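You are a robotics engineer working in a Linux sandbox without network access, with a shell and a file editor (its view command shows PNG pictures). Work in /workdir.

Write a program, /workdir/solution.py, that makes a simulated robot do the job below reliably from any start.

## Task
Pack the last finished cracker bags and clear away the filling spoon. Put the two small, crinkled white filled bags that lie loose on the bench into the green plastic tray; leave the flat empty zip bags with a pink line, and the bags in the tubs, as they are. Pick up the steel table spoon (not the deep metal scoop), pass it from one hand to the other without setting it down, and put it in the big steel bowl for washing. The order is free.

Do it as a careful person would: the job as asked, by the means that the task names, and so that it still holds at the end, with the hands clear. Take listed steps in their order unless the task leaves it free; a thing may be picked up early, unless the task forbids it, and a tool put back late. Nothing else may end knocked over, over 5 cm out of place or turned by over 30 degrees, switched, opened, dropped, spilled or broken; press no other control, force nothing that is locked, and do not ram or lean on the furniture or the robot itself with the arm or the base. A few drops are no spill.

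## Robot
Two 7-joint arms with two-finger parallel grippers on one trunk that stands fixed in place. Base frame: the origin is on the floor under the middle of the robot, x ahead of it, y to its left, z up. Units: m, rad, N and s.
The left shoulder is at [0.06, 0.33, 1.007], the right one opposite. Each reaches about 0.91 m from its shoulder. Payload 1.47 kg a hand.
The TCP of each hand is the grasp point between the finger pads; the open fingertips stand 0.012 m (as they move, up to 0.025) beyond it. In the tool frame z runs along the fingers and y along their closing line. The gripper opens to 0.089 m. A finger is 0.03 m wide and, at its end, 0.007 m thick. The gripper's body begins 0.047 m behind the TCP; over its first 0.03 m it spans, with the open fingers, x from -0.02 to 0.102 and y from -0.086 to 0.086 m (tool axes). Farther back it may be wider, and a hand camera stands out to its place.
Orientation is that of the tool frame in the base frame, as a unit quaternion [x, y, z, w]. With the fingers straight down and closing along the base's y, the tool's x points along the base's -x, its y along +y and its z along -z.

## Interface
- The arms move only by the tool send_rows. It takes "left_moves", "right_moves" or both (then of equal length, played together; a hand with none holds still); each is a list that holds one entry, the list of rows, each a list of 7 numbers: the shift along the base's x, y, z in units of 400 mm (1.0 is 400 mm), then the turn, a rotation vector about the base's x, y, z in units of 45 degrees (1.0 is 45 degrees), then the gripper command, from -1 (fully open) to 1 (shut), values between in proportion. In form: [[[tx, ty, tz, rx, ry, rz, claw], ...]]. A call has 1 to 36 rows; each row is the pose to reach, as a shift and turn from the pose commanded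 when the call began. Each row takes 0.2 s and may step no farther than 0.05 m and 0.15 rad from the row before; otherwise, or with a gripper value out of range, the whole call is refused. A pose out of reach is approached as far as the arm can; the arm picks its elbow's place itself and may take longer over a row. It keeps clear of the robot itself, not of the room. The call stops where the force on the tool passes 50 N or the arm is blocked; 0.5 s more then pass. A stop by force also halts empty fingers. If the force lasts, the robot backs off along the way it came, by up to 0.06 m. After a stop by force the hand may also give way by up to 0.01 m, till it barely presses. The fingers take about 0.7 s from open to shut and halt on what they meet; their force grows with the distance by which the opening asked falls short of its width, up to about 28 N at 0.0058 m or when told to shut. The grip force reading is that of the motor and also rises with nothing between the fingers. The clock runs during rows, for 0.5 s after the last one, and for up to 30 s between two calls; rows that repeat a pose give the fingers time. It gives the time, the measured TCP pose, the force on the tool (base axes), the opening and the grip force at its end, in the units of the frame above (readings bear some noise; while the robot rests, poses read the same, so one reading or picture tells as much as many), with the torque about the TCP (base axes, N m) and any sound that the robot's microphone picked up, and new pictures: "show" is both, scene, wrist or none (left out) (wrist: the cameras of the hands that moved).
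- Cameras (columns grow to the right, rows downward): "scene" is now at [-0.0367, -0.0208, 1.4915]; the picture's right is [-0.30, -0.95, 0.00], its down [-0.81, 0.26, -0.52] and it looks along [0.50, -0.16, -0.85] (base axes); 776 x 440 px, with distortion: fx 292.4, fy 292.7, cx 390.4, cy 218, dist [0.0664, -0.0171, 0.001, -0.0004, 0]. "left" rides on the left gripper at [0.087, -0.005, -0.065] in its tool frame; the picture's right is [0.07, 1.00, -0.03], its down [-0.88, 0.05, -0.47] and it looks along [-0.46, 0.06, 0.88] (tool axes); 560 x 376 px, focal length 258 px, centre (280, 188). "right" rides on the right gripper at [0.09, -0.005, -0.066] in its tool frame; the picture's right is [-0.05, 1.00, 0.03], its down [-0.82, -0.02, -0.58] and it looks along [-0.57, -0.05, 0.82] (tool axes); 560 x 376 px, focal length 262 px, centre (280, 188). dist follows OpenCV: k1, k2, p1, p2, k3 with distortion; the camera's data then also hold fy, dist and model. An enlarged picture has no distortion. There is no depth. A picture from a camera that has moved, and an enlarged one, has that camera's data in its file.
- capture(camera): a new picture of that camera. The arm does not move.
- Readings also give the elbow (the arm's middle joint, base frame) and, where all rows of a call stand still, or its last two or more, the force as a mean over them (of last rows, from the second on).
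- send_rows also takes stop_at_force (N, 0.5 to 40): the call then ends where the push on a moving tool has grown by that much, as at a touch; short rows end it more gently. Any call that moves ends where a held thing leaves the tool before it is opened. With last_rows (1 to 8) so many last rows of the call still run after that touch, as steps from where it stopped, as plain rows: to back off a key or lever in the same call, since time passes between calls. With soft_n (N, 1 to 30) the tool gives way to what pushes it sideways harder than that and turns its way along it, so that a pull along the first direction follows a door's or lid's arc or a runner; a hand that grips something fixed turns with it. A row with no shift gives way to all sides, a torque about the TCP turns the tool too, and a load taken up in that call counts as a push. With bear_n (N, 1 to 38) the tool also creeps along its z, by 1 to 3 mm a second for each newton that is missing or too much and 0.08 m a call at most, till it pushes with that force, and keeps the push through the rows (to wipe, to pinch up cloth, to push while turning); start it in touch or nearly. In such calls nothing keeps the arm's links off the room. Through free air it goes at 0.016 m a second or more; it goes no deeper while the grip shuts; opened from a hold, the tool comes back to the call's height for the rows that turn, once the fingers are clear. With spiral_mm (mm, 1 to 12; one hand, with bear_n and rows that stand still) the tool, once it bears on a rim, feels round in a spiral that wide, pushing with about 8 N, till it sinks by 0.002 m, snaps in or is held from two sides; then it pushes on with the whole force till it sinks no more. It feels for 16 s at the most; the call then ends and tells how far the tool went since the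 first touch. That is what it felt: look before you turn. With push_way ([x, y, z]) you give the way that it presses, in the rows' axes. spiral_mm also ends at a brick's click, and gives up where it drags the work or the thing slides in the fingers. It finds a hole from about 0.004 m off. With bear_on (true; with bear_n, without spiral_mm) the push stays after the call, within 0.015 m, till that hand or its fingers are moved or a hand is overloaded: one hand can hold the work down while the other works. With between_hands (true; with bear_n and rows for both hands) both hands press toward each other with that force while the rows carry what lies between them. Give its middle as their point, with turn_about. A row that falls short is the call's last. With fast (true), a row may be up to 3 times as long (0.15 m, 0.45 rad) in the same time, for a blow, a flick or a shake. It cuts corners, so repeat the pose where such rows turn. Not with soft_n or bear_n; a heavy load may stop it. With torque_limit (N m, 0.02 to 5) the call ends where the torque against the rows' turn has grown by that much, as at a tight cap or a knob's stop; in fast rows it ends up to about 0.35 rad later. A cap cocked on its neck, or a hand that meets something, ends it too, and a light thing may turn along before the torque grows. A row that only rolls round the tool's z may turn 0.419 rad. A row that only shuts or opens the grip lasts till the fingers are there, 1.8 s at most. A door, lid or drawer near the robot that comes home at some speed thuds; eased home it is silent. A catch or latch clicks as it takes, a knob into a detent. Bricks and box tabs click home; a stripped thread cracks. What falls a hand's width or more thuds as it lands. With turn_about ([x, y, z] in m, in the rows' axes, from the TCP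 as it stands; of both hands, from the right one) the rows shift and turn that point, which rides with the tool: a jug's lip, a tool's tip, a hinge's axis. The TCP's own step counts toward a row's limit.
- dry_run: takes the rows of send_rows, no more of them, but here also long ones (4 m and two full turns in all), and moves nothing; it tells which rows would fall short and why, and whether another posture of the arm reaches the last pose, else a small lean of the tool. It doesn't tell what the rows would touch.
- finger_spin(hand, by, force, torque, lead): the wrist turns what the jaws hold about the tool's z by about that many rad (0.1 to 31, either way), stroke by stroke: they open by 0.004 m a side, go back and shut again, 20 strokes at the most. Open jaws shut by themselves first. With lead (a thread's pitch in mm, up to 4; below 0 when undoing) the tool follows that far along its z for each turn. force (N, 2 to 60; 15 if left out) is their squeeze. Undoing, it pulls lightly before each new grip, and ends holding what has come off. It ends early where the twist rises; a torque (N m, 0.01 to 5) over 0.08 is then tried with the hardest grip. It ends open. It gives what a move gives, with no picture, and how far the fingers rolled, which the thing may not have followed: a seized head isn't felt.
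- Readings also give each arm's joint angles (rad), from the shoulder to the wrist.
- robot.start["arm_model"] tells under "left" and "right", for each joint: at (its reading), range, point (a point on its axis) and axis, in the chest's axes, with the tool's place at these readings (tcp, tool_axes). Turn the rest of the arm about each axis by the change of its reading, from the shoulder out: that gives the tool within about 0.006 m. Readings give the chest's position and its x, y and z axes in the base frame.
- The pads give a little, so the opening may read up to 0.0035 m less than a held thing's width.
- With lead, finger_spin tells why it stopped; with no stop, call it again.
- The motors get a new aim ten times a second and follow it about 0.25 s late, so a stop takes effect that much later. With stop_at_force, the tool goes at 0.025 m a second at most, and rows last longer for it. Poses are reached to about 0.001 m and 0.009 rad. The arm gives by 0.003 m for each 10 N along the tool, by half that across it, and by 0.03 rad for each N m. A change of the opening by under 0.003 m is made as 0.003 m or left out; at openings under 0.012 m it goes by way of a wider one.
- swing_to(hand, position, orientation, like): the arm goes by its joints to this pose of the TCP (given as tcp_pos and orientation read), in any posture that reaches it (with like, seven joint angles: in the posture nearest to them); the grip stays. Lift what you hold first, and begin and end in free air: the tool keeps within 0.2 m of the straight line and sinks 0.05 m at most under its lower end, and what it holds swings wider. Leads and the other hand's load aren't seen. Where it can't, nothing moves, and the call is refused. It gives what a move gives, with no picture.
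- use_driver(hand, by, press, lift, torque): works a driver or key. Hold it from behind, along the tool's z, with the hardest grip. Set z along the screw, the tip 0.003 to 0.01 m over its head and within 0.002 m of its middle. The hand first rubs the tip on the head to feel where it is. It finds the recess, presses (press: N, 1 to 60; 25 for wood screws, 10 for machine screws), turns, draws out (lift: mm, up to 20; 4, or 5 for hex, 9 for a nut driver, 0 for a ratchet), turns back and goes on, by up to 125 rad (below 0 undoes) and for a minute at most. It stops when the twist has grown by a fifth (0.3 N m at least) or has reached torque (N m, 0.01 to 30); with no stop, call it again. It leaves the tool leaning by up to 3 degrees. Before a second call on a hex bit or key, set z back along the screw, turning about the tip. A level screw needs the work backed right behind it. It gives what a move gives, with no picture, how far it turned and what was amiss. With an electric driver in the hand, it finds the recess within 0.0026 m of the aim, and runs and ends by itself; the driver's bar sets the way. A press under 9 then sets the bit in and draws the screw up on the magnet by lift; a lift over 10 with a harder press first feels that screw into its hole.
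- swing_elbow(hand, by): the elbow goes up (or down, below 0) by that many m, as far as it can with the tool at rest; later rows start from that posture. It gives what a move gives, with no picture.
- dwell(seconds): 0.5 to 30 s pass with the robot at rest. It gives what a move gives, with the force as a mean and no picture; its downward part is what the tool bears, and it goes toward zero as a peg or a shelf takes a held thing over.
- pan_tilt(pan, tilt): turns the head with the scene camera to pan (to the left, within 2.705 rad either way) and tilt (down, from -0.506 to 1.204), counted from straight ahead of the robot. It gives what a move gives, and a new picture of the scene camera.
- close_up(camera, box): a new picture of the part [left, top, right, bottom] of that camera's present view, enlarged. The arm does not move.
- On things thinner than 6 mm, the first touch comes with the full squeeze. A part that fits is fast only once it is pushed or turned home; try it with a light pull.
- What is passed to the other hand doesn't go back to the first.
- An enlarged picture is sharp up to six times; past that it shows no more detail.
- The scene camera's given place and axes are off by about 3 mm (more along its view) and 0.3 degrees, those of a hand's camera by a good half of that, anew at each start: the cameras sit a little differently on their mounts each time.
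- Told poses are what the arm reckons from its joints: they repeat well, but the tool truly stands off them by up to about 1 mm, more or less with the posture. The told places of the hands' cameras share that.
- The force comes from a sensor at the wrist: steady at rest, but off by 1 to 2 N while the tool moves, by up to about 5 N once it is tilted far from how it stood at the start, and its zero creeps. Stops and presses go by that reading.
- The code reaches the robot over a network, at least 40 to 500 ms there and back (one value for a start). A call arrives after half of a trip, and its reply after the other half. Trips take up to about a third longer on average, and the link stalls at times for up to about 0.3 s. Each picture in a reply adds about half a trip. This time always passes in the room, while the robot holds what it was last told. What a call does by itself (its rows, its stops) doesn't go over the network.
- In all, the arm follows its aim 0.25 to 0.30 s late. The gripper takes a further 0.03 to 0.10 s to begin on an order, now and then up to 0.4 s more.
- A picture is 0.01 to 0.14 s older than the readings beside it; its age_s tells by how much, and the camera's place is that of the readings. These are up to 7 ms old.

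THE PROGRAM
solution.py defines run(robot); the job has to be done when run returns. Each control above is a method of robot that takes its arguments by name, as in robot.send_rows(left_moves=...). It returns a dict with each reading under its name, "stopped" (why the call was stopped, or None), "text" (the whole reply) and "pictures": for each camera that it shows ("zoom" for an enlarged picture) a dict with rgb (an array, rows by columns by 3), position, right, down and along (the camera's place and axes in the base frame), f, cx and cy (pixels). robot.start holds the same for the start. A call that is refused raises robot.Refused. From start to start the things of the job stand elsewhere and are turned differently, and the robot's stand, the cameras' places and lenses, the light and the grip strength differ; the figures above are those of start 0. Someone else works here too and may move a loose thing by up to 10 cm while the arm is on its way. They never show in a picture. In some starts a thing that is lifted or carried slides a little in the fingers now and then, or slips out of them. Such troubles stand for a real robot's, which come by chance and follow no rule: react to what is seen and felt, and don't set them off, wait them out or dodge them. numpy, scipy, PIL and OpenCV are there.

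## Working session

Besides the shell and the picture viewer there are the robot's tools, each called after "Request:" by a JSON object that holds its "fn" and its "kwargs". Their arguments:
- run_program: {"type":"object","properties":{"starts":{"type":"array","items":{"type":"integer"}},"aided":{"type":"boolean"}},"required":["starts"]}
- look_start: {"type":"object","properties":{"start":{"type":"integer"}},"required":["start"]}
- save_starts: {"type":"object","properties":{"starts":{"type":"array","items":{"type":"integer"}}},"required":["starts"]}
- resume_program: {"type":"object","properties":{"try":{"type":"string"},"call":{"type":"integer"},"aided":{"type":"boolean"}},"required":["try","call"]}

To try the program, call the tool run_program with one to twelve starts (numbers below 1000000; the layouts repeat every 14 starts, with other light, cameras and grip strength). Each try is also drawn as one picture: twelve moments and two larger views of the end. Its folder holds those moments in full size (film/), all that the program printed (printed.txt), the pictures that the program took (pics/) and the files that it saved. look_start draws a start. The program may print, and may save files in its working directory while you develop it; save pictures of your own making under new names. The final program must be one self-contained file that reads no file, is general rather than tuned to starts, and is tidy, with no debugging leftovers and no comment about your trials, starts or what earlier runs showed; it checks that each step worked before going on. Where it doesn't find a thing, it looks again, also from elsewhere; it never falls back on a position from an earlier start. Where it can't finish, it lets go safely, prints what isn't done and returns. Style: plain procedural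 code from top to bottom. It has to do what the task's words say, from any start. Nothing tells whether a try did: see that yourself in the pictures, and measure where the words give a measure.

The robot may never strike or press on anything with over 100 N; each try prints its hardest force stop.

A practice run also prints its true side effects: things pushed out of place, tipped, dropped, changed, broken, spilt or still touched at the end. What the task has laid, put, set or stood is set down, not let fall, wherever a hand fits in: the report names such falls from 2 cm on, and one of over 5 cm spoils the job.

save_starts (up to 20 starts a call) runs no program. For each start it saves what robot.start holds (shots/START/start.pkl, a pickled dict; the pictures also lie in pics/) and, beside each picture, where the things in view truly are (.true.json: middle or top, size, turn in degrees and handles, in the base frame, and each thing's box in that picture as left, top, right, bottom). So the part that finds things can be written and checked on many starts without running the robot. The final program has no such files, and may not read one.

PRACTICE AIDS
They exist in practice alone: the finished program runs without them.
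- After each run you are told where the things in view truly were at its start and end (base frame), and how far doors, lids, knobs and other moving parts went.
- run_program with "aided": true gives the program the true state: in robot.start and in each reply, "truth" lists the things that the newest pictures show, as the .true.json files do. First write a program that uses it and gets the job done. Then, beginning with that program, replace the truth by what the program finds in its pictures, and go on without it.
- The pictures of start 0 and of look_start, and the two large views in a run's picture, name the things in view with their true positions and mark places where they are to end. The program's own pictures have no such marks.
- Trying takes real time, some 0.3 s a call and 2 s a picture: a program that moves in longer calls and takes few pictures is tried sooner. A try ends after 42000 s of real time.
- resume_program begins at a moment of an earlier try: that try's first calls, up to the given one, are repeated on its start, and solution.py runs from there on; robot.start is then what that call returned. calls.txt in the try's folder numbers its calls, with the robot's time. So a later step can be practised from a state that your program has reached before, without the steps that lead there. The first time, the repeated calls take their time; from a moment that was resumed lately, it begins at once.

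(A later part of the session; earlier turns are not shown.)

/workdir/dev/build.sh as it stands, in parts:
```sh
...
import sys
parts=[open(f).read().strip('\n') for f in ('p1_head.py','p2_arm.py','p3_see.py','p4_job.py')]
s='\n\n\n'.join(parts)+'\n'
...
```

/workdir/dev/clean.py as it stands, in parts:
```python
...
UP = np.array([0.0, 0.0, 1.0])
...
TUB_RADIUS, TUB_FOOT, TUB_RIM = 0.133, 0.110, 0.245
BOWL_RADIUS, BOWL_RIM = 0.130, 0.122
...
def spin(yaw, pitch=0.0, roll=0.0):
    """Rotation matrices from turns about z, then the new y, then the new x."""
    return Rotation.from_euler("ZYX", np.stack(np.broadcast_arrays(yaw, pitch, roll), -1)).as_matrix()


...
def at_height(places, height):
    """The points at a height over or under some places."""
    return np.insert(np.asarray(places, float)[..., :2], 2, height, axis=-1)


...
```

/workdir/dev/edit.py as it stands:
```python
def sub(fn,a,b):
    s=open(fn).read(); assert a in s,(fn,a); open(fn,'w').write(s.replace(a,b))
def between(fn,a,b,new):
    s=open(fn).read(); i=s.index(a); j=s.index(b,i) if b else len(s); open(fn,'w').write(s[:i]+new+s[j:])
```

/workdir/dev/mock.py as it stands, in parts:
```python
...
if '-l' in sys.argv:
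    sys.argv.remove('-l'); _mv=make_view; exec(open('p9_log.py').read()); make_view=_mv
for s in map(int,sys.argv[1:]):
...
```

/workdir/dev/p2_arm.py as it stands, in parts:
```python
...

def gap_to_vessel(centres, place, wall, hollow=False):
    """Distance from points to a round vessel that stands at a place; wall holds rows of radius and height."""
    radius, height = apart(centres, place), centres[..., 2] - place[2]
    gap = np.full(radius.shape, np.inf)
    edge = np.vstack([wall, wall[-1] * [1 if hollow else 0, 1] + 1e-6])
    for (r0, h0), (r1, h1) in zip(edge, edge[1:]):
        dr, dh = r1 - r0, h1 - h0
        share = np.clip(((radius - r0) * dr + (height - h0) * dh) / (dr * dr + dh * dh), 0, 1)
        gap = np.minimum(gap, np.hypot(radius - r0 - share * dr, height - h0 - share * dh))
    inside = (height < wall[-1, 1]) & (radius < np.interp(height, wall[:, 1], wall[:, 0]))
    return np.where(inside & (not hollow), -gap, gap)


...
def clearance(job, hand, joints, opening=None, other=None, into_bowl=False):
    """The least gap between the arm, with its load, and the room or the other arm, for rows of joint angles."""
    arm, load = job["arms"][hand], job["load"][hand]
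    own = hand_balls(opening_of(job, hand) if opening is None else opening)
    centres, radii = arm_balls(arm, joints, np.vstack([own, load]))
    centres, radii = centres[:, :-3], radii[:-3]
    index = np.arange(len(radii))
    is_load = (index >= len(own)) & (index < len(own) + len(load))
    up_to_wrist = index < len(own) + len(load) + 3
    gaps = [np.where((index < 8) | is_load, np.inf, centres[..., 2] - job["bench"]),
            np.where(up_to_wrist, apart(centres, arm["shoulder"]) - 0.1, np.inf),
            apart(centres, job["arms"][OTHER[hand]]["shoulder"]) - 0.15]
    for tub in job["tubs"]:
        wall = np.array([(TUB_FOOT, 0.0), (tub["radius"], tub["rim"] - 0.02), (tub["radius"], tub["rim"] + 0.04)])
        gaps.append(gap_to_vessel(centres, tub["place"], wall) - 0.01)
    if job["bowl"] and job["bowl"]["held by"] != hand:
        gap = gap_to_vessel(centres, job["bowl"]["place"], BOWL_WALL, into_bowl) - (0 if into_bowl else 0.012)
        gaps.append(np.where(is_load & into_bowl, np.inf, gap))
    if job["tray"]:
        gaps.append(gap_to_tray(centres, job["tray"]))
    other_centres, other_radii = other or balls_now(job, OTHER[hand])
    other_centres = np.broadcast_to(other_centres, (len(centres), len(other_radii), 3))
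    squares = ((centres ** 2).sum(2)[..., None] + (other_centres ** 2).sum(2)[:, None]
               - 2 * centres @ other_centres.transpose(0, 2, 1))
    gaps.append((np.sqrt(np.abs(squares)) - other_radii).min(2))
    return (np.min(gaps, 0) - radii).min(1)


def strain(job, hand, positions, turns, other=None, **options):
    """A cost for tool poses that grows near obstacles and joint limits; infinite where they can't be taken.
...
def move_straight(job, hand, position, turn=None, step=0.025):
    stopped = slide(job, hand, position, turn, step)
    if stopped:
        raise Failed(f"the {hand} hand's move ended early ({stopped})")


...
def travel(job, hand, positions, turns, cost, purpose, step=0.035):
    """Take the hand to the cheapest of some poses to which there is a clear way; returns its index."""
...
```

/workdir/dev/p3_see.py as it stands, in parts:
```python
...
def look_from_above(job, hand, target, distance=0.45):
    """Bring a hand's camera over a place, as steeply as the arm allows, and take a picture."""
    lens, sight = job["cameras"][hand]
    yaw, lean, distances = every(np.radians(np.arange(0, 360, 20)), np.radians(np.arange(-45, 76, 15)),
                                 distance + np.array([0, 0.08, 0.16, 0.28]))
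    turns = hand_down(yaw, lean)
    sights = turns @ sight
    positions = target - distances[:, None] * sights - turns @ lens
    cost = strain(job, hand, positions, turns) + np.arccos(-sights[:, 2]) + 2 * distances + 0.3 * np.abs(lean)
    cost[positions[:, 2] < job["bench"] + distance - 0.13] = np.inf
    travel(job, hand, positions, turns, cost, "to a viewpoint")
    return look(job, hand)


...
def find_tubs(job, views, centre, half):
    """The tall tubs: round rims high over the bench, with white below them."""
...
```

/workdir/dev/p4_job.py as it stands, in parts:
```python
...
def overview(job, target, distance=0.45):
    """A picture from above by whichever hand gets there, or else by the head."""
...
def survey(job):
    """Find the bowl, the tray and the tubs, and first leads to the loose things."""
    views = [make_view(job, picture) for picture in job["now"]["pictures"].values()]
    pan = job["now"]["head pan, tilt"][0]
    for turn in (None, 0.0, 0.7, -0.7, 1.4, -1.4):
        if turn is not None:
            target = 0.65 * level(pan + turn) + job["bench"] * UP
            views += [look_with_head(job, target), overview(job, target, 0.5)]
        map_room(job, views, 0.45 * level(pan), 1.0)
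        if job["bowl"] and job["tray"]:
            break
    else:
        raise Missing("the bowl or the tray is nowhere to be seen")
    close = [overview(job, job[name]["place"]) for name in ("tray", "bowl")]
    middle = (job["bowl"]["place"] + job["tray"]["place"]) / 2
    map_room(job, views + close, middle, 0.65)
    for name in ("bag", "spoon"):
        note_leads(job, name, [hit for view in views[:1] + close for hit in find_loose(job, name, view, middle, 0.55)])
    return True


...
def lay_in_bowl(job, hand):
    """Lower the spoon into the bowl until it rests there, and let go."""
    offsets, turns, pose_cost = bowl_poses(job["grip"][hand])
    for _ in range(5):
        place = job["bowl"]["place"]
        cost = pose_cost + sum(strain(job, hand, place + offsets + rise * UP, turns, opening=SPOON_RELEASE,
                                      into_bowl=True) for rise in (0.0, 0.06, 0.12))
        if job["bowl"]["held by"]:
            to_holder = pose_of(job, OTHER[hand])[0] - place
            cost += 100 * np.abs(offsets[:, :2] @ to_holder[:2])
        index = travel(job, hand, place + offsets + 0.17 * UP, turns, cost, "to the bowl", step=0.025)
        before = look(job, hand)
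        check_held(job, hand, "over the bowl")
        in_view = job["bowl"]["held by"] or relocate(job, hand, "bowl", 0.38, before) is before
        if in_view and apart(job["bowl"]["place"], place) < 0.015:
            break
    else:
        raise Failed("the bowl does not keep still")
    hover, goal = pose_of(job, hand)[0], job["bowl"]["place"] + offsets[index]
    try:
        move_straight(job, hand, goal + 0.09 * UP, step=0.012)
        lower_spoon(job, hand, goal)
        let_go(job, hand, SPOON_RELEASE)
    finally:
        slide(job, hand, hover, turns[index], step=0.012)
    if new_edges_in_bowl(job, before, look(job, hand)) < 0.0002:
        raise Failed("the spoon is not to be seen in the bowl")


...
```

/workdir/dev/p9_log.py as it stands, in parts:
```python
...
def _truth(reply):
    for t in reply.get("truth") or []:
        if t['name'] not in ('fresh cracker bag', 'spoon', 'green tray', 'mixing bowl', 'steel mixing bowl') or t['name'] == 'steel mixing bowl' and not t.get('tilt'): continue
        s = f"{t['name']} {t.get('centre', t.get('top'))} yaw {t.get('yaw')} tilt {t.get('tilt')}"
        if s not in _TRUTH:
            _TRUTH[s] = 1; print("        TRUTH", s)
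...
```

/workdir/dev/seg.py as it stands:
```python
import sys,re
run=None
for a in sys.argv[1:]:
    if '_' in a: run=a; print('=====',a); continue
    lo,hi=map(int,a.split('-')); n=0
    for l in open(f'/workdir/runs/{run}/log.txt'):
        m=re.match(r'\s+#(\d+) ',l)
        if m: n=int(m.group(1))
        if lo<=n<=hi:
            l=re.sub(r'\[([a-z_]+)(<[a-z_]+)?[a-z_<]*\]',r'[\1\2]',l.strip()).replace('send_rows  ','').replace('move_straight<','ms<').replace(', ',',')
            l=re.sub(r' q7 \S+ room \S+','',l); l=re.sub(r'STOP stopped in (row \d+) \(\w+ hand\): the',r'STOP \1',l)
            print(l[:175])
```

View /tmp/m.png

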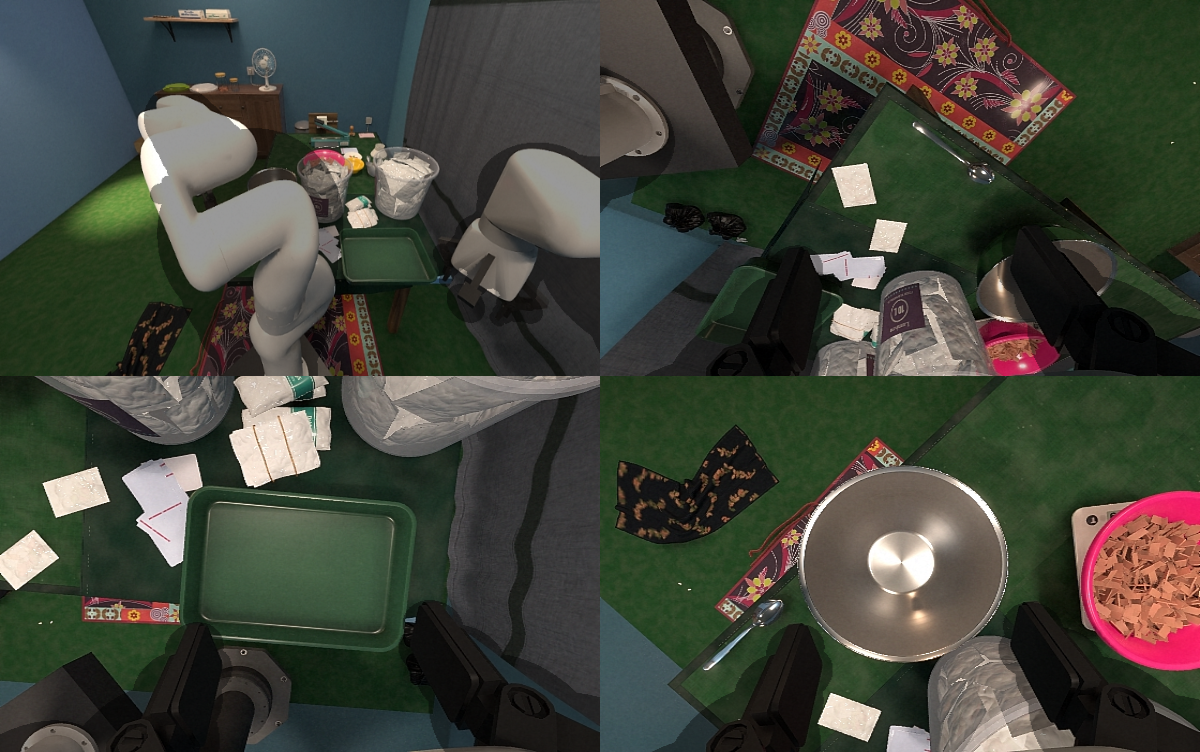

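```bash
cd /workdir/dev && cat > e3.py <<'EOF'
from edit import sub, between
sub('p3_see.py', 'cost[positions[:, 2] < job["bench"] + distance - 0.13] = np.inf', 'cost[positions[:, 2] < target[2] + distance - 0.13] = np.inf')
sub('p4_job.py', '''    close = [overview(job, job[name]["place"]) for name in ("tray", "bowl")]
    middle = (job["bowl"]["place"] + job["tray"]["place"]) / 2
''', '''    middle = (job["bowl"]["place"] + job["tray"]["place"]) / 2
    views.append(overview(job, middle + TUB_RIM * UP, 0.38))
    job["tubs"] = find_tubs(job, views, middle, 0.65) or job["tubs"]
    close = [overview(job, job[name]["place"]) for name in ("tray", "bowl")]
''')
sub('p2_arm.py', '''def gap_to_vessel(''', '''def swept_load(job, hand):
    """The balls of a hand's load; those of the spoon are repeated where it may swing down to in the fingers."""
    load = job["load"][hand]
    if job["held"][hand] != "spoon":
        return load
    turn = job["grip"][hand][1]
    swings = turn.T @ spin(0, np.radians([0, 25, 50, 80])) @ turn
    return np.vstack([np.column_stack([load[:, :3] @ swing.T, load[:, 3]]) for swing in swings])


def gap_to_vessel(''')
sub('p2_arm.py', 'arm, load = job["arms"][hand], job["load"][hand]\n', 'arm, load = job["arms"][hand], swept_load(job, hand)\n')
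sub('p4_job.py', '''        index = travel(job, hand, place + offsets + 0.17 * UP, turns, cost, "to the bowl", step=0.025)
''', '''        hovers = place + at_height(offsets, BOWL_RIM + 0.175)
        index = travel(job, hand, hovers, turns, cost + strain(job, hand, hovers, turns), "to the bowl", step=0.025)
''')
sub('p4_job.py', 'move_straight(job, hand, goal + 0.09 * UP, step=0.012)', 'move_straight(job, hand, goal + 0.105 * UP, step=0.012)')
sub('p9_log.py', "('fresh cracker bag', 'spoon',", "('small clear tub', 'fresh cracker bag', 'spoon',")
EOF
python e3.py && ./build.sh && export OMP_NUM_THREADS=1 OPENBLAS_NUM_THREADS=1 && (python mock.py 10 38 0 1 2 3 4 5 > /tmp/a.txt 2>&1 & python mock.py 11 53 6 7 8 9 12 13 > /tmp/b.txt 2>&1; wait; cat /tmp/a.txt /tmp/b.txt | grep -v "^  bag\|rows" | cut -c1-150)
```

```text
1446 lines
start 10
  handover left n 690 cost 3.31 at [0.378, 0.322, 0.826] h 0.097 lean 32 giver z [0.0, 0.0, -1.0] taker z [-0.34, 0.41, -0.85] 0.4s
  trip to [0.431, 0.264, 0.829] tcp [[0.273, 1.023, 0.925], [0.273, 1.023, 0.925], [0.178, 0.697, 0.925], [0.403, 0.372, 0.925], [0.403, 0.372, 0.925]
  bowl right tool z [0.27, 0.1, -0.96] spoon centre h 0.057 ends [-0.095, -0.034, 0.073] [0.064, 0.023, 0.037] gap [0.01]
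start 38
  handover left n 689 cost 3.31 at [0.378, 0.322, 0.826] h 0.097 lean 32 giver z [0.0, 0.0, -1.0] taker z [-0.34, 0.41, -0.85] 0.4s
  trip to [0.431, 0.264, 0.829] tcp [[0.273, 1.023, 0.925], [0.273, 1.023, 0.925], [0.178, 0.697, 0.925], [0.403, 0.372, 0.925], [0.403, 0.372, 0.925]
  bowl right tool z [0.27, 0.1, -0.96] spoon centre h 0.057 ends [-0.095, -0.034, 0.073] [0.064, 0.023, 0.037] gap [0.01]
start 0
  handover right n 718 cost 1.53 at [0.436, -0.194, 0.817] h 0.094 lean 32 giver z [-0.0, 0.26, -0.97] taker z [0.0, -0.29, -0.96] 0.7s
  bowl left tool z [-0.03, -0.17, -0.98] spoon centre h 0.063 ends [0.017, 0.096, 0.089] [-0.011, -0.065, 0.033] gap [0.02]
start 1
  handover right n 1395 cost 1.4 at [0.421, -0.026, 0.813] h 0.097 lean 32 giver z [-0.0, 0.0, -1.0] taker z [-0.18, -0.5, -0.85] 0.9s
  bowl left tool z [0.09, -0.15, -0.98] spoon centre h 0.063 ends [-0.049, 0.084, 0.089] [0.033, -0.057, 0.033] gap [0.02]
start 2
  handover right n 896 cost 1.64 at [0.518, -0.162, 0.808] h 0.094 lean 32 giver z [-0.0, 0.26, -0.97] taker z [0.0, -0.29, -0.96] 0.8s
  bowl left tool z [0.03, -0.17, -0.98] spoon centre h 0.063 ends [-0.017, 0.096, 0.089] [0.011, -0.065, 0.033] gap [0.02]
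start 3
  handover right n 917 cost 1.41 at [0.357, -0.279, 0.824] h 0.097 lean 32 giver z [-0.0, 0.0, -1.0] taker z [-0.18, -0.5, -0.85] 0.9s
  bowl left tool z [-0.03, -0.17, -0.98] spoon centre h 0.063 ends [0.017, 0.096, 0.089] [-0.011, -0.065, 0.033] gap [0.02]
start 4
  handover right n 760 cost 1.58 at [0.407, -0.112, 0.82] h 0.097 lean 32 giver z [-0.0, 0.0, -1.0] taker z [-0.34, -0.41, -0.85] 0.8s
  bowl left tool z [-0.09, -0.15, -0.98] spoon centre h 0.063 ends [0.049, 0.084, 0.089] [-0.033, -0.057, 0.033] gap [0.02]
start 5
  handover right n 953 cost 1.42 at [0.397, -0.136, 0.813] h 0.097 lean 32 giver z [-0.0, 0.0, -1.0] taker z [-0.18, -0.5, -0.85] 0.8s
  bowl left tool z [-0.13, -0.11, -0.98] spoon centre h 0.063 ends [0.074, 0.062, 0.089] [-0.05, -0.042, 0.033] gap [0.02]
start 11
  handover left n 1651 cost 2.04 at [0.409, 0.383, 0.827] h 0.097 lean 32 giver z [0.0, 0.0, -1.0] taker z [-0.18, 0.5, -0.85] 1.0s
  trip to [0.471, 0.236, 0.83] tcp [[0.355, 0.898, 0.926], [0.355, 0.898, 0.926], [0.254, 0.623, 0.926], [0.472, 0.348, 0.926], [0.472, 0.348, 0.926]]
  bowl right tool z [0.27, 0.1, -0.96] spoon centre h 0.057 ends [-0.095, -0.034, 0.073] [0.064, 0.023, 0.037] gap [0.01]
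start 53
  handover left n 1652 cost 2.07 at [0.409, 0.383, 0.827] h 0.097 lean 32 giver z [0.0, 0.0, -1.0] taker z [-0.18, 0.5, -0.85] 1.0s
  trip to [0.471, 0.237, 0.83] tcp [[0.355, 0.898, 0.926], [0.355, 0.898, 0.926], [0.268, 0.621, 0.926], [0.501, 0.345, 0.926], [0.501, 0.345, 0.926]]
  bowl right tool z [0.27, 0.1, -0.96] spoon centre h 0.057 ends [-0.095, -0.034, 0.073] [0.064, 0.023, 0.037] gap [0.01]
start 6
  handover right n 1239 cost 1.47 at [0.407, -0.229, 0.808] h 0.097 lean 32 giver z [-0.0, 0.0, -1.0] taker z [-0.18, -0.5, -0.85] 1.0s
  bowl left tool z [-0.03, -0.17, -0.98] spoon centre h 0.063 ends [0.017, 0.096, 0.089] [-0.011, -0.065, 0.033] gap [0.02]
start 7
  handover right n 1223 cost 1.35 at [0.452, -0.001, 0.808] h 0.097 lean 32 giver z [-0.0, -0.0, -1.0] taker z [0.0, -0.53, -0.85] 0.7s
  bowl left tool z [0.09, -0.15, -0.98] spoon centre h 0.063 ends [-0.049, 0.084, 0.089] [0.033, -0.057, 0.033] gap [0.02]
start 8
  handover right n 1331 cost 1.37 at [0.343, 0.011, 0.822] h 0.097 lean 32 giver z [-0.0, 0.0, -1.0] taker z [-0.46, -0.26, -0.85] 0.8s
  bowl left tool z [0.03, -0.17, -0.98] spoon centre h 0.063 ends [-0.017, 0.096, 0.089] [0.011, -0.065, 0.033] gap [0.02]
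start 9
  handover right n 718 cost 1.56 at [0.402, -0.21, 0.806] h 0.094 lean 32 giver z [-0.0, 0.26, -0.97] taker z [0.0, -0.29, -0.96] 0.7s
  bowl left tool z [-0.03, -0.17, -0.98] spoon centre h 0.063 ends [0.017, 0.096, 0.089] [-0.011, -0.065, 0.033] gap [0.02]
start 12
  handover right n 712 cost 1.52 at [0.334, -0.153, 0.81] h 0.097 lean 32 giver z [-0.0, 0.0, -1.0] taker z [-0.18, -0.5, -0.85] 0.7s
  bowl left tool z [-0.09, -0.15, -0.98] spoon centre h 0.063 ends [0.049, 0.084, 0.089] [-0.033, -0.057, 0.033] gap [0.02]
start 13
  handover right n 919 cost 1.3 at [0.513, 0.055, 0.812] h 0.097 lean 32 giver z [-0.0, 0.0, -1.0] taker z [-0.18, -0.5, -0.85] 0.5s
  bowl left tool z [0.13, -0.11, -0.98] spoon centre h 0.063 ends [-0.074, 0.062, 0.089] [0.05, -0.042, 0.033] gap [0.02]
```

Request:
{"fn": "run_program", "kwargs": {"starts": [43,94,66,122,109,34,45,46,47,50,51,69], "aided": true}}

```text
start 43: the program ran to its end; ended at 253 s after 91 calls; force stops 0; side effects: none; picture: runs/020_start43/film.png
truly, at the start (base frame, m): fresh cracker bag middle [0.568, 0.039, 0.726], turned 59.0 degrees; green tray top [0.89, -0.469, 0.72], turned -36.0 degrees; fresh cracker bag middle [0.615, -0.069, 0.726], turned 119.0 degrees; spoon middle [0.43, -0.023, 0.725], turned 146.0 degrees; mixing bowl top [0.718, 0.225, 0.72], turned -59.0 degrees
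truly, at the end (base frame, m): fresh cracker bag middle [0.853, -0.384, 0.729]; green tray top [0.89, -0.469, 0.72], turned -36.0 degrees; fresh cracker bag middle [0.792, -0.452, 0.729]; spoon middle [0.704, 0.247, 0.764], turned -59.0 degrees; mixing bowl top [0.719, 0.224, 0.72], turned -59.0 degrees
#91 cpu 51.4

start 94: the program ran to its end; ended at 307 s after 113 calls; force stops 0; side effects: none; picture: runs/020_start94/film.png
truly, at the start (base frame, m): fresh cracker bag middle [0.228, 0.648, 0.739], turned 93.0 degrees; green tray top [0.581, 0.376, 0.733], turned -41.0 degrees; fresh cracker bag middle [0.368, 0.693, 0.739], turned 72.0 degrees; spoon middle [0.178, 0.83, 0.738], turned 47.0 degrees
truly, at the end (base frame, m): fresh cracker bag middle [0.611, 0.412, 0.742]; green tray top [0.581, 0.376, 0.733], turned -41.0 degrees; fresh cracker bag middle [0.549, 0.341, 0.742]; spoon middle [0.45, 0.979, 0.778], turned 139.0 degrees; mixing bowl top [0.436, 0.991, 0.733], turned -21.0 degrees; mixed cracker bag middle [0.552, 0.681, 0.909], turned 20.0 degrees; mixed cracker bag middle [0.563, 0.663, 0.87], turned 157.0 degrees; mixed cracker bag middle [0.544, 0.751, 0.927], turned 114.0 degrees; mixed cracker bag middle [0.511, 0.732, 0.882], turned -81.0 degrees; mixed cracker bag middle [0.589, 0.728, 0.916], turned -37.0 degrees; mixed cracker bag middle [0.632, 0.656, 0.913], turned 19.0 degrees; mixed cracker bag middle [0.619, 0.705, 0.926], turned 103.0 degrees; mixed cracker bag middle [0.564, 0.777, 0.917], turned -131.0 degrees; mixed cracker bag middle [0.516, 0.808, 0.895], turned -117.0 degrees; mixed cracker bag middle [0.582, 0.707, 0.844], turned 41.0 degrees; mixed cracker bag middle [0.656, 0.747, 0.941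], turned -42.0 degrees
#113 cpu 53.5

start 66: the program ran to its end; ended at 330 s after 108 calls; force stops 0; side effects: none; picture: runs/020_start66/film.png
truly, at the start (base frame, m): fresh cracker bag middle [0.228, 0.648, 0.739], turned 93.0 degrees; green tray top [0.581, 0.376, 0.733], turned -41.0 degrees; fresh cracker bag middle [0.368, 0.693, 0.739], turned 72.0 degrees; spoon middle [0.178, 0.83, 0.738], turned 47.0 degrees
truly, at the end (base frame, m): fresh cracker bag middle [0.613, 0.409, 0.742]; green tray top [0.581, 0.376, 0.733], turned -41.0 degrees; fresh cracker bag middle [0.553, 0.337, 0.742]; spoon middle [0.447, 0.958, 0.78], turned 128.0 degrees; mixing bowl top [0.435, 0.976, 0.733], turned -24.0 degrees; mixed cracker bag middle [0.552, 0.681, 0.909], turned 20.0 degrees; mixed cracker bag middle [0.563, 0.663, 0.87], turned 157.0 degrees; mixed cracker bag middle [0.544, 0.751, 0.927], turned 114.0 degrees; mixed cracker bag middle [0.51, 0.732, 0.882], turned -81.0 degrees; mixed cracker bag middle [0.589, 0.728, 0.916], turned -37.0 degrees; mixed cracker bag middle [0.632, 0.656, 0.913], turned 19.0 degrees; mixed cracker bag middle [0.619, 0.705, 0.926], turned 103.0 degrees; mixed cracker bag middle [0.564, 0.777, 0.917], turned -131.0 degrees; mixed cracker bag middle [0.516, 0.808, 0.895], turned -117.0 degrees; mixed cracker bag middle [0.582, 0.707, 0.844], turned 41.0 degrees; mixed cracker bag middle [0.656, 0.747, 0.941], turned -42.0 degrees
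#108 cpu 54.3

start 122: the program ran to its end; ended at 328 s after 107 calls; force stops 0; side effects: none; picture: runs/020_start122/film.png
truly, at the start (base frame, m): fresh cracker bag middle [0.228, 0.648, 0.739], turned 93.0 degrees; green tray top [0.581, 0.376, 0.733], turned -41.0 degrees; fresh cracker bag middle [0.368, 0.693, 0.739], turned 72.0 degrees; spoon middle [0.178, 0.83, 0.738], turned 47.0 degrees
truly, at the end (base frame, m): fresh cracker bag middle [0.613, 0.409, 0.742]; green tray top [0.581, 0.376, 0.733], turned -41.0 degrees; fresh cracker bag middle [0.552, 0.342, 0.742]; spoon middle [0.455, 0.975, 0.779], turned 122.0 degrees; mixing bowl top [0.441, 0.988, 0.733], turned -24.0 degrees; mixed cracker bag middle [0.552, 0.681, 0.909], turned 20.0 degrees; mixed cracker bag middle [0.563, 0.663, 0.87], turned 157.0 degrees; mixed cracker bag middle [0.544, 0.751, 0.927], turned 114.0 degrees; mixed cracker bag middle [0.511, 0.732, 0.882], turned -81.0 degrees; mixed cracker bag middle [0.589, 0.728, 0.916], turned -37.0 degrees; mixed cracker bag middle [0.632, 0.656, 0.913], turned 19.0 degrees; mixed cracker bag middle [0.619, 0.705, 0.926], turned 103.0 degrees; mixed cracker bag middle [0.564, 0.777, 0.917], turned -131.0 degrees; mixed cracker bag middle [0.516, 0.808, 0.895], turned -117.0 degrees; mixed cracker bag middle [0.582, 0.707, 0.844], turned 41.0 degrees; mixed cracker bag middle [0.656, 0.747, 0.941], turned -42.0 degrees
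#107 cpu 52.2

start 109: the program ran to its end; ended at 322 s after 116 calls; force stops 0; side effects: none; picture: runs/020_start109/film.png
truly, at the start (base frame, m): fresh cracker bag middle [0.446, 0.579, 0.74], turned -47.0 degrees; green tray top [0.705, 0.205, 0.734], turned -39.0 degrees; fresh cracker bag middle [0.488, 0.469, 0.74], turned -45.0 degrees; spoon middle [0.286, 0.53, 0.738], turned 45.0 degrees; mixing bowl top [0.542, 0.804, 0.734], turned -52.0 degrees; mixed cracker bag middle [0.624, 0.559, 0.883], turned -79.0 degrees; mixed cracker bag middle [0.657, 0.579, 0.927], turned 115.0 degrees; mixed cracker bag middle [0.627, 0.635, 0.895], turned -115.0 degrees; mixed cracker bag middle [0.667, 0.509, 0.91], turned 21.0 degrees; mixed cracker bag middle [0.677, 0.605, 0.918], turned -130.0 degrees; mixed cracker bag middle [0.703, 0.557, 0.916], turned -36.0 degrees; mixed cracker bag middle [0.679, 0.492, 0.87], turned 159.0 degrees; mixed cracker bag middle [0.628, 0.618, 0.83], turned -122.0 degrees; mixed cracker bag middle [0.689, 0.573, 0.878], turned -151.0 degrees; mixed cracker bag middle [0.687, 0.604, 0.899], turned 113.0 degrees; mixed cracker bag middle [0.672, 0.645, 0.87], turned -118.0 degrees
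truly, at the end (base frame, m): fresh cracker bag middle [0.677, 0.168, 0.742]; green tray top [0.705, 0.205, 0.734], turned -39.0 degrees; fresh cracker bag middle [0.74, 0.242, 0.742]; spoon middle [0.552, 0.793, 0.778], turned 110.0 degrees; mixing bowl top [0.546, 0.807, 0.734], turned -51.0 degrees; mixed cracker bag middle [0.657, 0.579, 0.927], turned 115.0 degrees; mixed cracker bag middle [0.624, 0.559, 0.883], turned -79.0 degrees; mixed cracker bag middle [0.627, 0.635, 0.895], turned -115.0 degrees; mixed cracker bag middle [0.667, 0.509, 0.91], turned 21.0 degrees; mixed cracker bag middle [0.677, 0.605, 0.918], turned -130.0 degrees; mixed cracker bag middle [0.703, 0.557, 0.916], turned -36.0 degrees; mixed cracker bag middle [0.633, 0.546, 0.832], turned -63.0 degrees; mixed cracker bag middle [0.679, 0.492, 0.87], turned 159.0 degrees; mixed cracker bag middle [0.687, 0.604, 0.899], turned 113.0 degrees; mixed cracker bag middle [0.628, 0.618, 0.83], turned -122.0 degrees; mixed cracker bag middle [0.684, 0.675, 0.918], turned -149.0 degrees
#116 cpu 58.4

start 34: the program ran to its end; ended at 230 s after 91 calls; force stops 0; side effects: none; picture: runs/020_start34/film.png
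truly, at the start (base frame, m): fresh cracker bag middle [0.417, -0.203, 0.721], turned 17.0 degrees; green tray top [0.907, -0.269, 0.715], turned 176.0 degrees; fresh cracker bag middle [0.53, -0.255, 0.721], turned -90.0 degrees; spoon middle [0.33, -0.133, 0.72], turned -91.0 degrees; mixing bowl top [0.426, 0.15, 0.715], turned -7.0 degrees; mixed cracker bag middle [0.591, 0.055, 0.877], turned -83.0 degrees; mixed cracker bag middle [0.618, 0.12, 0.9], turned -117.0 degrees; mixed cracker bag middle [0.647, 0.024, 0.909], turned 147.0 degrees; mixed cracker bag middle [0.649, 0.056, 0.899], turned -97.0 degrees; mixed cracker bag middle [0.66, 0.113, 0.905], turned -178.0 degrees; mixed cracker bag middle [0.624, 0.088, 0.851], turned -85.0 degrees; mixed cracker bag middle [0.659, 0.061, 0.88], turned 145.0 degrees; mixed cracker bag middle [0.609, 0.114, 0.842], turned -130.0 degrees; mixed cracker bag middle [0.629, -0.011, 0.864], turned -47.0 degrees; steel mixing bowl middle [0.426, 0.15, 0.774], turned -7.0 degrees; mixed cracker bag middle [0.697, 0.03, 0.898], turned -3.0 degrees
truly, at the end (base frame, m): fresh cracker bag middle [0.819, -0.217, 0.724]; green tray top [0.907, -0.269, 0.715], turned 176.0 degrees; fresh cracker bag middle [0.817, -0.314, 0.724]; spoon middle [0.432, 0.176, 0.76], turned -102.0 degrees; mixing bowl top [0.425, 0.149, 0.715], turned -7.0 degrees
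truly, parts that move: kitchen scale tare button slides from 0 (shut) to 2 (open) mm: -0 at the start, -0 to -0 on the way, -0 at the end
#91 cpu 53.9

start 45: the program ran to its end; ended at 254 s after 94 calls; force stops 0; side effects: none; picture: runs/020_start45/film.png
truly, at the start (base frame, m): fresh cracker bag middle [0.364, -0.172, 0.737], turned 52.0 degrees; green tray top [0.933, -0.309, 0.731], turned -177.0 degrees; fresh cracker bag middle [0.483, -0.198, 0.737], turned 85.0 degrees; spoon middle [0.352, -0.273, 0.736], turned 9.0 degrees; mixing bowl top [0.347, 0.083, 0.731], turned 99.0 degrees; mixed cracker bag middle [0.536, 0.056, 0.915], turned -115.0 degrees; mixed cracker bag middle [0.511, -0.009, 0.893], turned -81.0 degrees; mixed cracker bag middle [0.569, -0.006, 0.915], turned -95.0 degrees; mixed cracker bag middle [0.568, -0.038, 0.924], turned 150.0 degrees; mixed cracker bag middle [0.578, 0.051, 0.921], turned -176.0 degrees; mixed cracker bag middle [0.543, 0.024, 0.867], turned -83.0 degrees; mixed cracker bag middle [0.527, 0.05, 0.858], turned -128.0 degrees; mixed cracker bag middle [0.552, -0.074, 0.88], turned -45.0 degrees; mixed cracker bag middle [0.565, 0.007, 0.847], turned 173.0 degrees; mixed cracker bag middle [0.598, -0.026, 0.875], turned -117.0 degrees; mixed cracker bag middle [0.618, -0.031, 0.914], turned -1.0 degrees
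truly, at the end (base frame, m): fresh cracker bag middle [0.874, -0.263, 0.739]; green tray top [0.933, -0.309, 0.731], turned -177.0 degrees; fresh cracker bag middle [0.848, -0.369, 0.74]; spoon middle [0.351, 0.102, 0.775], turned -102.0 degrees; mixing bowl top [0.347, 0.081, 0.731], turned 99.0 degrees
truly, parts that move: kitchen scale tare button slides from 0 (shut) to 2 (open) mm: -0 at the start, -0 to -0 on the way, -0 at the end
#94 cpu 52.9

start 46: the program ran to its end; ended at 249 s after 93 calls; force stops 0; side effects: none; picture: runs/020_start46/film.png
truly, at the start (base frame, m): fresh cracker bag middle [0.338, -0.017, 0.733], turned -60.0 degrees; green tray top [0.911, -0.127, 0.727], turned -5.0 degrees; fresh cracker bag middle [0.558, -0.034, 0.733], turned 89.0 degrees; spoon middle [0.42, -0.106, 0.732], turned -180.0 degrees; mixing bowl top [0.394, 0.199, 0.727], turned 4.0 degrees; mixed cracker bag middle [0.573, 0.157, 0.888], turned -77.0 degrees; mixed cracker bag middle [0.593, 0.224, 0.911], turned -111.0 degrees; mixed cracker bag middle [0.631, 0.132, 0.92], turned 154.0 degrees; mixed cracker bag middle [0.631, 0.164, 0.911], turned -91.0 degrees; steel mixing bowl middle [0.394, 0.199, 0.785], turned 4.0 degrees; mixed cracker bag middle [0.635, 0.222, 0.917], turned -172.0 degrees; mixed cracker bag middle [0.602, 0.193, 0.863], turned -79.0 degrees; mixed cracker bag middle [0.585, 0.217, 0.854], turned -124.0 degrees; mixed cracker bag middle [0.618, 0.095, 0.876], turned -41.0 degrees; mixed cracker bag middle [0.64, 0.17, 0.892], turned 152.0 degrees; mixed cracker bag middle [0.584, 0.144, 0.824], turned -84.0 degrees
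truly, at the end (base frame, m): fresh cracker bag middle [0.856, -0.166, 0.736]; green tray top [0.911, -0.127, 0.727], turned -5.0 degrees; fresh cracker bag middle [0.826, -0.073, 0.736]; spoon middle [0.406, 0.222, 0.771], turned -116.0 degrees; mixing bowl top [0.393, 0.198, 0.727], turned 4.0 degrees; kitchen scale tare button middle [0.509, 0.498, 0.742], slid to -0.0 (shut 0.0, open 0.002); pink bowl middle [0.625, 0.497, 0.783], turned -25.0 degrees
truly, parts that move: kitchen scale tare button slides from 0 (shut) to 2 (open) mm: -0 at the start, -0 to -0 on the way, -0 at the end
#93 cpu 51.3

start 47: the program ran to its end; ended at 269 s after 95 calls; force stops 0; side effects: none; picture: runs/020_start47/film.png
truly, at the start (base frame, m): fresh cracker bag middle [0.368, -0.048, 0.726], turned 135.0 degrees; green tray top [0.893, -0.125, 0.72], turned 0.0 degrees; fresh cracker bag middle [0.524, -0.03, 0.726], turned 90.0 degrees; spoon middle [0.392, -0.13, 0.725], turned 11.0 degrees; mixing bowl top [0.36, 0.207, 0.72], turned -5.0 degrees; mixed cracker bag middle [0.554, 0.228, 0.904], turned -109.0 degrees; mixed cracker bag middle [0.536, 0.161, 0.881], turned -76.0 degrees; mixed cracker bag middle [0.595, 0.137, 0.913], turned 155.0 degrees; mixed cracker bag middle [0.593, 0.169, 0.904], turned -90.0 degrees; mixed cracker bag middle [0.597, 0.227, 0.91], turned -170.0 degrees; mixed cracker bag middle [0.602, 0.175, 0.885], turned 153.0 degrees; mixed cracker bag middle [0.564, 0.197, 0.856], turned -78.0 degrees; mixed cracker bag middle [0.546, 0.221, 0.847], turned -122.0 degrees; mixed cracker bag middle [0.582, 0.1, 0.869], turned -40.0 degrees; mixed cracker bag middle [0.644, 0.149, 0.902], turned 4.0 degrees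; mixed cracker bag middle [0.622, 0.272, 0.883], turned -166.0 degrees
truly, at the end (base frame, m): fresh cracker bag middle [0.8, -0.179, 0.729]; green tray top [0.893, -0.125, 0.72], turned 0.0 degrees; fresh cracker bag middle [0.9, -0.173, 0.729]; spoon middle [0.372, 0.219, 0.766], turned -120.0 degrees; mixing bowl top [0.359, 0.204, 0.72], turned -6.0 degrees; mixed cracker bag middle [0.554, 0.228, 0.904], turned -109.0 degrees; pink bowl middle [0.611, 0.535, 0.776], turned 60.0 degrees; mixed cracker bag middle [0.597, 0.227, 0.91], turned -170.0 degrees
#95 cpu 52.3

start 50: the program ran to its end; ended at 259 s after 94 calls; force stops 0; side effects: none; picture: runs/020_start50/film.png
truly, at the start (base frame, m): fresh cracker bag middle [0.446, 0.128, 0.735], turned 64.0 degrees; green tray top [0.799, -0.337, 0.729], turned -40.0 degrees; fresh cracker bag middle [0.514, -0.15, 0.735], turned 143.0 degrees; spoon middle [0.354, 0.008, 0.734], turned 117.0 degrees; mixing bowl top [0.65, 0.266, 0.729], turned -42.0 degrees; empty zip bag middle [0.66, -0.168, 0.725], its own corners [[0.627, -0.214, 0.726], [0.688, -0.217, 0.726], [0.693, -0.125, 0.726], [0.632, -0.122, 0.725]], 100% lying open; empty zip bag middle [0.665, -0.151, 0.727], its own corners [[0.641, -0.203, 0.726], [0.703, -0.193, 0.727], [0.689, -0.102, 0.727], [0.628, -0.112, 0.725]], 100% lying open; mixed cracker bag middle [0.766, -0.032, 0.905], turned 20.0 degrees; empty zip bag middle [0.676, -0.136, 0.727], its own corners [[0.731, -0.148, 0.727], [0.71, -0.09, 0.728], [0.624, -0.122, 0.726], [0.645, -0.18, 0.728]], 100% lying open; mixed cracker bag middle [0.727, 0.094, 0.89], turned -116.0 degrees; mixed cracker bag middle [0.723, 0.018, 0.878], turned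 -80.0 degrees
truly, at the end (base frame, m): fresh cracker bag middle [0.759, -0.245, 0.737]; green tray top [0.799, -0.337, 0.729], turned -40.0 degrees; fresh cracker bag middle [0.767, -0.381, 0.737]; spoon middle [0.651, 0.277, 0.773], turned -81.0 degrees; mixing bowl top [0.65, 0.265, 0.729], turned -43.0 degrees
truly, parts that move: kitchen scale tare button slides from 0 (shut) to 2 (open) mm: -0 at the start, -0 to -0 on the way, -0 at the end
#94 cpu 52.7

start 51: the program ran to its end; ended at 241 s after 92 calls; force stops 0; side effects: none; picture: runs/020_start51/film.png
truly, at the start (base frame, m): fresh cracker bag middle [0.382, -0.052, 0.721], turned 66.0 degrees; green tray top [0.878, -0.164, 0.715], turned 3.0 degrees; fresh cracker bag middle [0.528, -0.058, 0.721], turned -88.0 degrees; spoon middle [0.394, -0.193, 0.72], turned -14.0 degrees; mixing bowl top [0.355, 0.149, 0.715], turned -8.0 degrees; mixed cracker bag middle [0.55, 0.173, 0.899], turned -107.0 degrees; mixed cracker bag middle [0.534, 0.105, 0.877], turned -74.0 degrees; mixed cracker bag middle [0.594, 0.083, 0.909], turned 157.0 degrees; mixed cracker bag middle [0.591, 0.116, 0.899], turned -88.0 degrees; mixed cracker bag middle [0.592, 0.173, 0.905], turned -168.0 degrees; mixed cracker bag middle [0.561, 0.142, 0.851], turned -76.0 degrees; mixed cracker bag middle [0.542, 0.166, 0.842], turned -120.0 degrees; mixed cracker bag middle [0.6, 0.122, 0.88], turned 155.0 degrees; steel mixing bowl middle [0.355, 0.149, 0.774], turned -8.0 degrees; mixed cracker bag middle [0.582, 0.046, 0.864], turned -37.0 degrees; mixed cracker bag middle [0.643, 0.097, 0.898], turned 6.0 degrees
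truly, at the end (base frame, m): fresh cracker bag middle [0.793, -0.118, 0.724]; green tray top [0.878, -0.164, 0.715], turned 3.0 degrees; fresh cracker bag middle [0.794, -0.22, 0.723]; spoon middle [0.364, 0.168, 0.761], turned -97.0 degrees; mixing bowl top [0.356, 0.147, 0.715], turned -9.0 degrees
#92 cpu 55.3

start 69: the program ran to its end; ended at 304 s after 116 calls; force stops 0; side effects: none; picture: runs/020_start69/film.png
truly, at the start (base frame, m): fresh cracker bag middle [0.656, 0.099, 0.723], turned -76.0 degrees; green tray top [0.928, -0.373, 0.717], turned 142.0 degrees; fresh cracker bag middle [0.719, 0.0, 0.723], turned 43.0 degrees; spoon middle [0.51, 0.068, 0.722], turned -46.0 degrees
truly, at the end (base frame, m): fresh cracker bag middle [0.854, -0.383, 0.725]; green tray top [0.928, -0.373, 0.717], turned 142.0 degrees; fresh cracker bag middle [0.686, 0.037, 0.722]; spoon middle [0.781, 0.315, 0.761], turned -47.0 degrees
#79 Trouble: the right hand doesn't have the spoon by its neck.
#116 cpu 56.6
```

```bash
cd /workdir/dev && python seg.py 020_start69 8-70 | grep -v "fit_rim\|find_tray\|swing_to\|capture" | cut -c1-170
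```

```text
===== 020_start69
#9 t=33.0 [travel<look_from_above] L rows 13 p[0.7567,0.3335,1.0653] w0.0889 g0.0 F[0.4,-0.7,-1.0] gap 0.159
find_bowl (0.6s): {'place': [0.803,0.301,0.712],'held by': None}
find_tubs (0.8s): [{'place': [1.232,-0.2,0.712],'radius': 0.149,'rim': 0.245},{'place': [0.953,0.058,0.712],'radius': 0.137,'rim': 0.235}]
find_loose (0.9s): ('bag',[([0.654,0.096],13,0.87),([0.717,-0.002],133,0.74)])
find_loose (0.8s): ('bag',[])
find_loose (0.9s): ('bag',[([0.722,0.005],133,0.89)])
find_loose (6.4s): ('spoon',[([0.508,0.063],319,1.08)])
find_loose (5.9s): ('spoon',[])
find_loose (5.9s): ('spoon',[])
#11 t=60.1 [travel<look_from_above] L rows 9 p[0.7082,0.0592,1.0352] w0.0889 g0.0 F[0.8,-0.2,-0.4] gap 0.069
find_loose (0.4s): ('bag',[([0.657,0.098],14,0.95),([0.72,0.001],133,0.91),([0.839,-0.053],149,0.56)])
#13 t=66.0 [travel<park] L rows 18 p[0.355,0.5362,1.1271] w0.0889 g0.1 F[0.2,-0.5,-0.2] gap 0.121
#14 t=67.3 [set_grip<pick_bag] R rows 2 p[0.3545,-0.5357,1.1269] w0.084 g0.1 F[0.1,-0.1,0.1] gap 0.116
#15 t=73.2 [travel<aim] R rows 22 p[0.6512,0.0951,0.8839] w0.084 g0.1 F[0.1,0.3,-0.1] gap 0.073
find_loose (0.3s): ('bag',[([0.655,0.098],14,0.95),([0.718,-0.0],133,0.91)])
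#18 t=77.6 [travel<aim] R rows 3 p[0.6484,0.0966,0.8019] w0.084 g0.1 F[0.1,0.3,-0.4] gap 0.079
find_loose (0.3s): ('bag',[([0.655,0.096],14,0.96),([0.718,-0.002],132,0.91)])
#20 t=79.6 [ms<feel_bench] R rows 3 p[0.6492,0.0941,0.7751] w0.084 g0.1 F[0.1,0.3,0.2] gap 0.069
#21 t=83.8 [touch<feel_bench] R rows 23 p[0.6497,0.0947,0.7312] w0.084 g0.1 F[0.0,0.5,0.3] gap 0.029 STOP row 18 force on the tool changed by as much as was asked; the co
lowest_fingertip (0.0s): 0.7141
#22 t=85.1 [ms<feel_bench] R rows 3 p[0.6488,0.0941,0.7444] w0.084 g0.0 F[-0.2,0.3,0.1] gap 0.041
white_in_fingers (0.0s): 1.0
#24 t=86.9 [set_grip<pick_bag] R rows 2 p[0.6488,0.0942,0.7443] w0.0399 g0.7 F[0.0,0.4,0.3] gap 0.032
TRUTH fresh cracker bag [0.658,0.096,0.721] yaw None tilt None
#25 t=89.1 [ms<lift] R rows 7 p[0.6487,0.0938,0.8244] w0.0399 g0.5 F[0.1,0.2,-0.1] gap 0.075
TRUTH fresh cracker bag [0.658,0.095,0.796] yaw None tilt None
white_in_fingers (0.0s): 1.0
#27 t=93.2 [travel<look_from_above] R rows 15 p[0.8778,-0.3528,0.9118] w0.0399 g0.1 F[0.2,0.4,0.2] gap 0.131
TRUTH fresh cracker bag [0.891,-0.357,0.879] yaw None tilt None
TRUTH fresh cracker bag [0.891,-0.358,0.878] yaw None tilt None
#29 t=96.8 [travel<place_bag] R rows 4 p[0.8444,-0.3756,0.8393] w0.0399 g0.1 F[-0.1,0.1,0.1] gap 0.056
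TRUTH fresh cracker bag [0.853,-0.382,0.805] yaw None tilt None
#30 t=98.3 [ms<place_bag] R rows 4 p[0.845,-0.3759,0.8008] w0.0399 g0.1 F[0.5,0.0,0.4] gap 0.034
TRUTH fresh cracker bag [0.854,-0.382,0.767] yaw None tilt None
#31 t=102.5 [touch<place_bag] R rows 17 p[0.8453,-0.3751,0.7517] w0.0399 g0.5 F[0.0,0.3,0.9] gap 0.011
TRUTH fresh cracker bag [0.855,-0.383,0.725] yaw None tilt None
#32 t=103.9 [set_grip<let_go] R rows 2 p[0.8447,-0.3752,0.7509] w0.0699 g0.0 F[0.2,0.2,0.3] gap 0.003
#33 t=106.4 [ms<lift] R rows 9 p[0.8445,-0.3747,0.8501] w0.0699 g0.1 F[0.2,0.1,0.0] gap 0.070
TRUTH fresh cracker bag [0.854,-0.383,0.725] yaw None tilt None
#34 t=107.7 [set_grip<count_packed] R rows 2 p[0.8447,-0.3746,0.8506] w0.0889 g0.0 F[0.3,0.1,0.5] gap 0.073
#35 t=109.8 [travel<look_from_above] R rows 6 p[0.822,-0.2911,1.0053] w0.0889 g0.2 F[0.2,0.4,0.7] gap 0.142
count_packed (1.6s): (1,320)
#37 t=116.2 [travel<park] R rows 16 p[0.3555,-0.536,1.1268] w0.0889 g0.1 F[0.7,0.4,0.6] gap 0.126
#39 t=124.3 [travel<look_from_above] L rows 18 p[0.6876,0.049,1.0377] w0.0889 g0.1 F[0.2,-0.2,-0.4] gap 0.099
find_loose (0.4s): ('bag',[([0.72,0.001],133,0.92),([0.837,-0.051],149,0.54)])
#41 t=130.2 [travel<park] L rows 18 p[0.3547,0.5362,1.1269] w0.0889 g0.1 F[0.1,-0.4,-0.1] gap 0.119
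#42 t=131.4 [set_grip<pick_bag] R rows 2 p[0.3553,-0.5362,1.1269] w0.084 g0.1 F[0.1,-0.1,-0.1] gap 0.119
#43 t=136.8 [travel<aim] R rows 23 p[0.7115,0.0106,0.8863] w0.084 g0.0 F[0.3,0.0,1.4] gap 0.046
find_loose (0.3s): ('bag',[([0.716,-0.0],133,0.92)])
#45 t=139.6 [travel<aim] R rows 5 p[0.7069,0.0083,0.8037] w0.084 g0.1 F[0.4,-0.4,0.1] gap 0.060
find_loose (0.3s): ('bag',[([0.718,-0.0],133,0.93)])
#47 t=141.6 [ms<feel_bench] R rows 3 p[0.7103,0.009,0.7754] w0.084 g0.1 F[0.1,0.1,0.6] gap 0.061
#48 t=145.5 [touch<feel_bench] R rows 20 p[0.7103,0.0094,0.7327] w0.084 g0.0 F[0.2,-0.1,1.0] gap 0.027 STOP row 16 force on the tool changed by as much as was asked; the 
lowest_fingertip (0.0s): 0.7138
#49 t=146.8 [ms<feel_bench] R rows 3 p[0.7093,0.0083,0.745] w0.084 g0.0 F[0.3,-0.2,0.2] gap 0.039
white_in_fingers (0.0s): 1.0
#51 t=148.7 [set_grip<pick_bag] R rows 2 p[0.7093,0.0084,0.7451] w0.0403 g0.2 F[0.3,-0.1,0.3] gap 0.031
TRUTH fresh cracker bag [0.719,-0.003,0.722] yaw None tilt None
#52 t=150.7 [ms<lift] R rows 7 p[0.7092,0.0081,0.8248] w0.0399 g0.1 F[0.1,-0.4,-0.3] gap 0.060
TRUTH fresh cracker bag [0.686,0.037,0.722] yaw None tilt None
white_in_fingers (0.0s): 0.87
#54 t=154.2 [travel<look_from_above] R rows 12 p[0.878,-0.3581,0.9129] w0.0399 g0.1 F[0.4,0.5,0.4] gap 0.135
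#56 t=157.7 [travel<place_bag] R rows 4 p[0.8976,-0.3051,0.8403] w0.0399 g0.1 F[0.5,0.7,0.9] gap 0.057
#57 t=159.2 [ms<place_bag] R rows 4 p[0.8969,-0.3033,0.7989] w0.0399 g0.0 F[0.0,0.4,0.3] gap 0.024
#58 t=163.3 [touch<place_bag] R rows 17 p[0.8971,-0.3031,0.7489] w0.0399 g0.1 F[0.0,0.4,0.4] gap 0.017
#59 t=164.7 [set_grip<let_go] R rows 2 p[0.8971,-0.303,0.7488] w0.0699 g0.0 F[-0.1,0.4,0.4] gap 0.017
#60 t=167.2 [ms<lift] R rows 9 p[0.897,-0.3034,0.8492] w0.0699 g0.0 F[-0.3,0.6,0.5] gap 0.074
#61 t=168.5 [set_grip<count_packed] R rows 2 p[0.8971,-0.3034,0.8491] w0.0889 g0.0 F[-0.2,0.6,0.1] gap 0.076
#62 t=172.6 [travel<look_from_above] R rows 16 p[0.7977,-0.4284,1.0052] w0.0889 g0.1 F[-0.6,0.9,0.6] gap 0.227
count_packed (1.9s): (2,1078)
#64 t=178.0 [travel<park] R rows 14 p[0.3546,-0.5368,1.1257] w0.0889 g0.0 F[-0.3,-0.2,0.4] gap 0.124
#66 t=184.2 [travel<look_from_above] L rows 13 p[0.4765,0.1096,1.0369] w0.0889 g0.0 F[0.1,-0.4,-0.4] gap 0.118
find_loose (1.9s): ('spoon',[([0.512,0.07],313,1.06)])
#68 t=189.7 [travel<park] L rows 13 p[0.3556,0.5372,1.1264] w0.0889 g0.0 F[0.3,-0.1,-0.5] gap 0.123
#69 t=191.2 [set_grip<pick_spoon] R rows 2 p[0.355,-0.5369,1.1259] w0.0403 g0.1 F[0.2,0.1,-0.1] gap 0.119
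#70 t=196.0 [travel<aim] R rows 20 p[0.5174,0.0638,0.8809] w0.0403 g0.0 F[0.3,-0.1,0.5] gap 0.168
```

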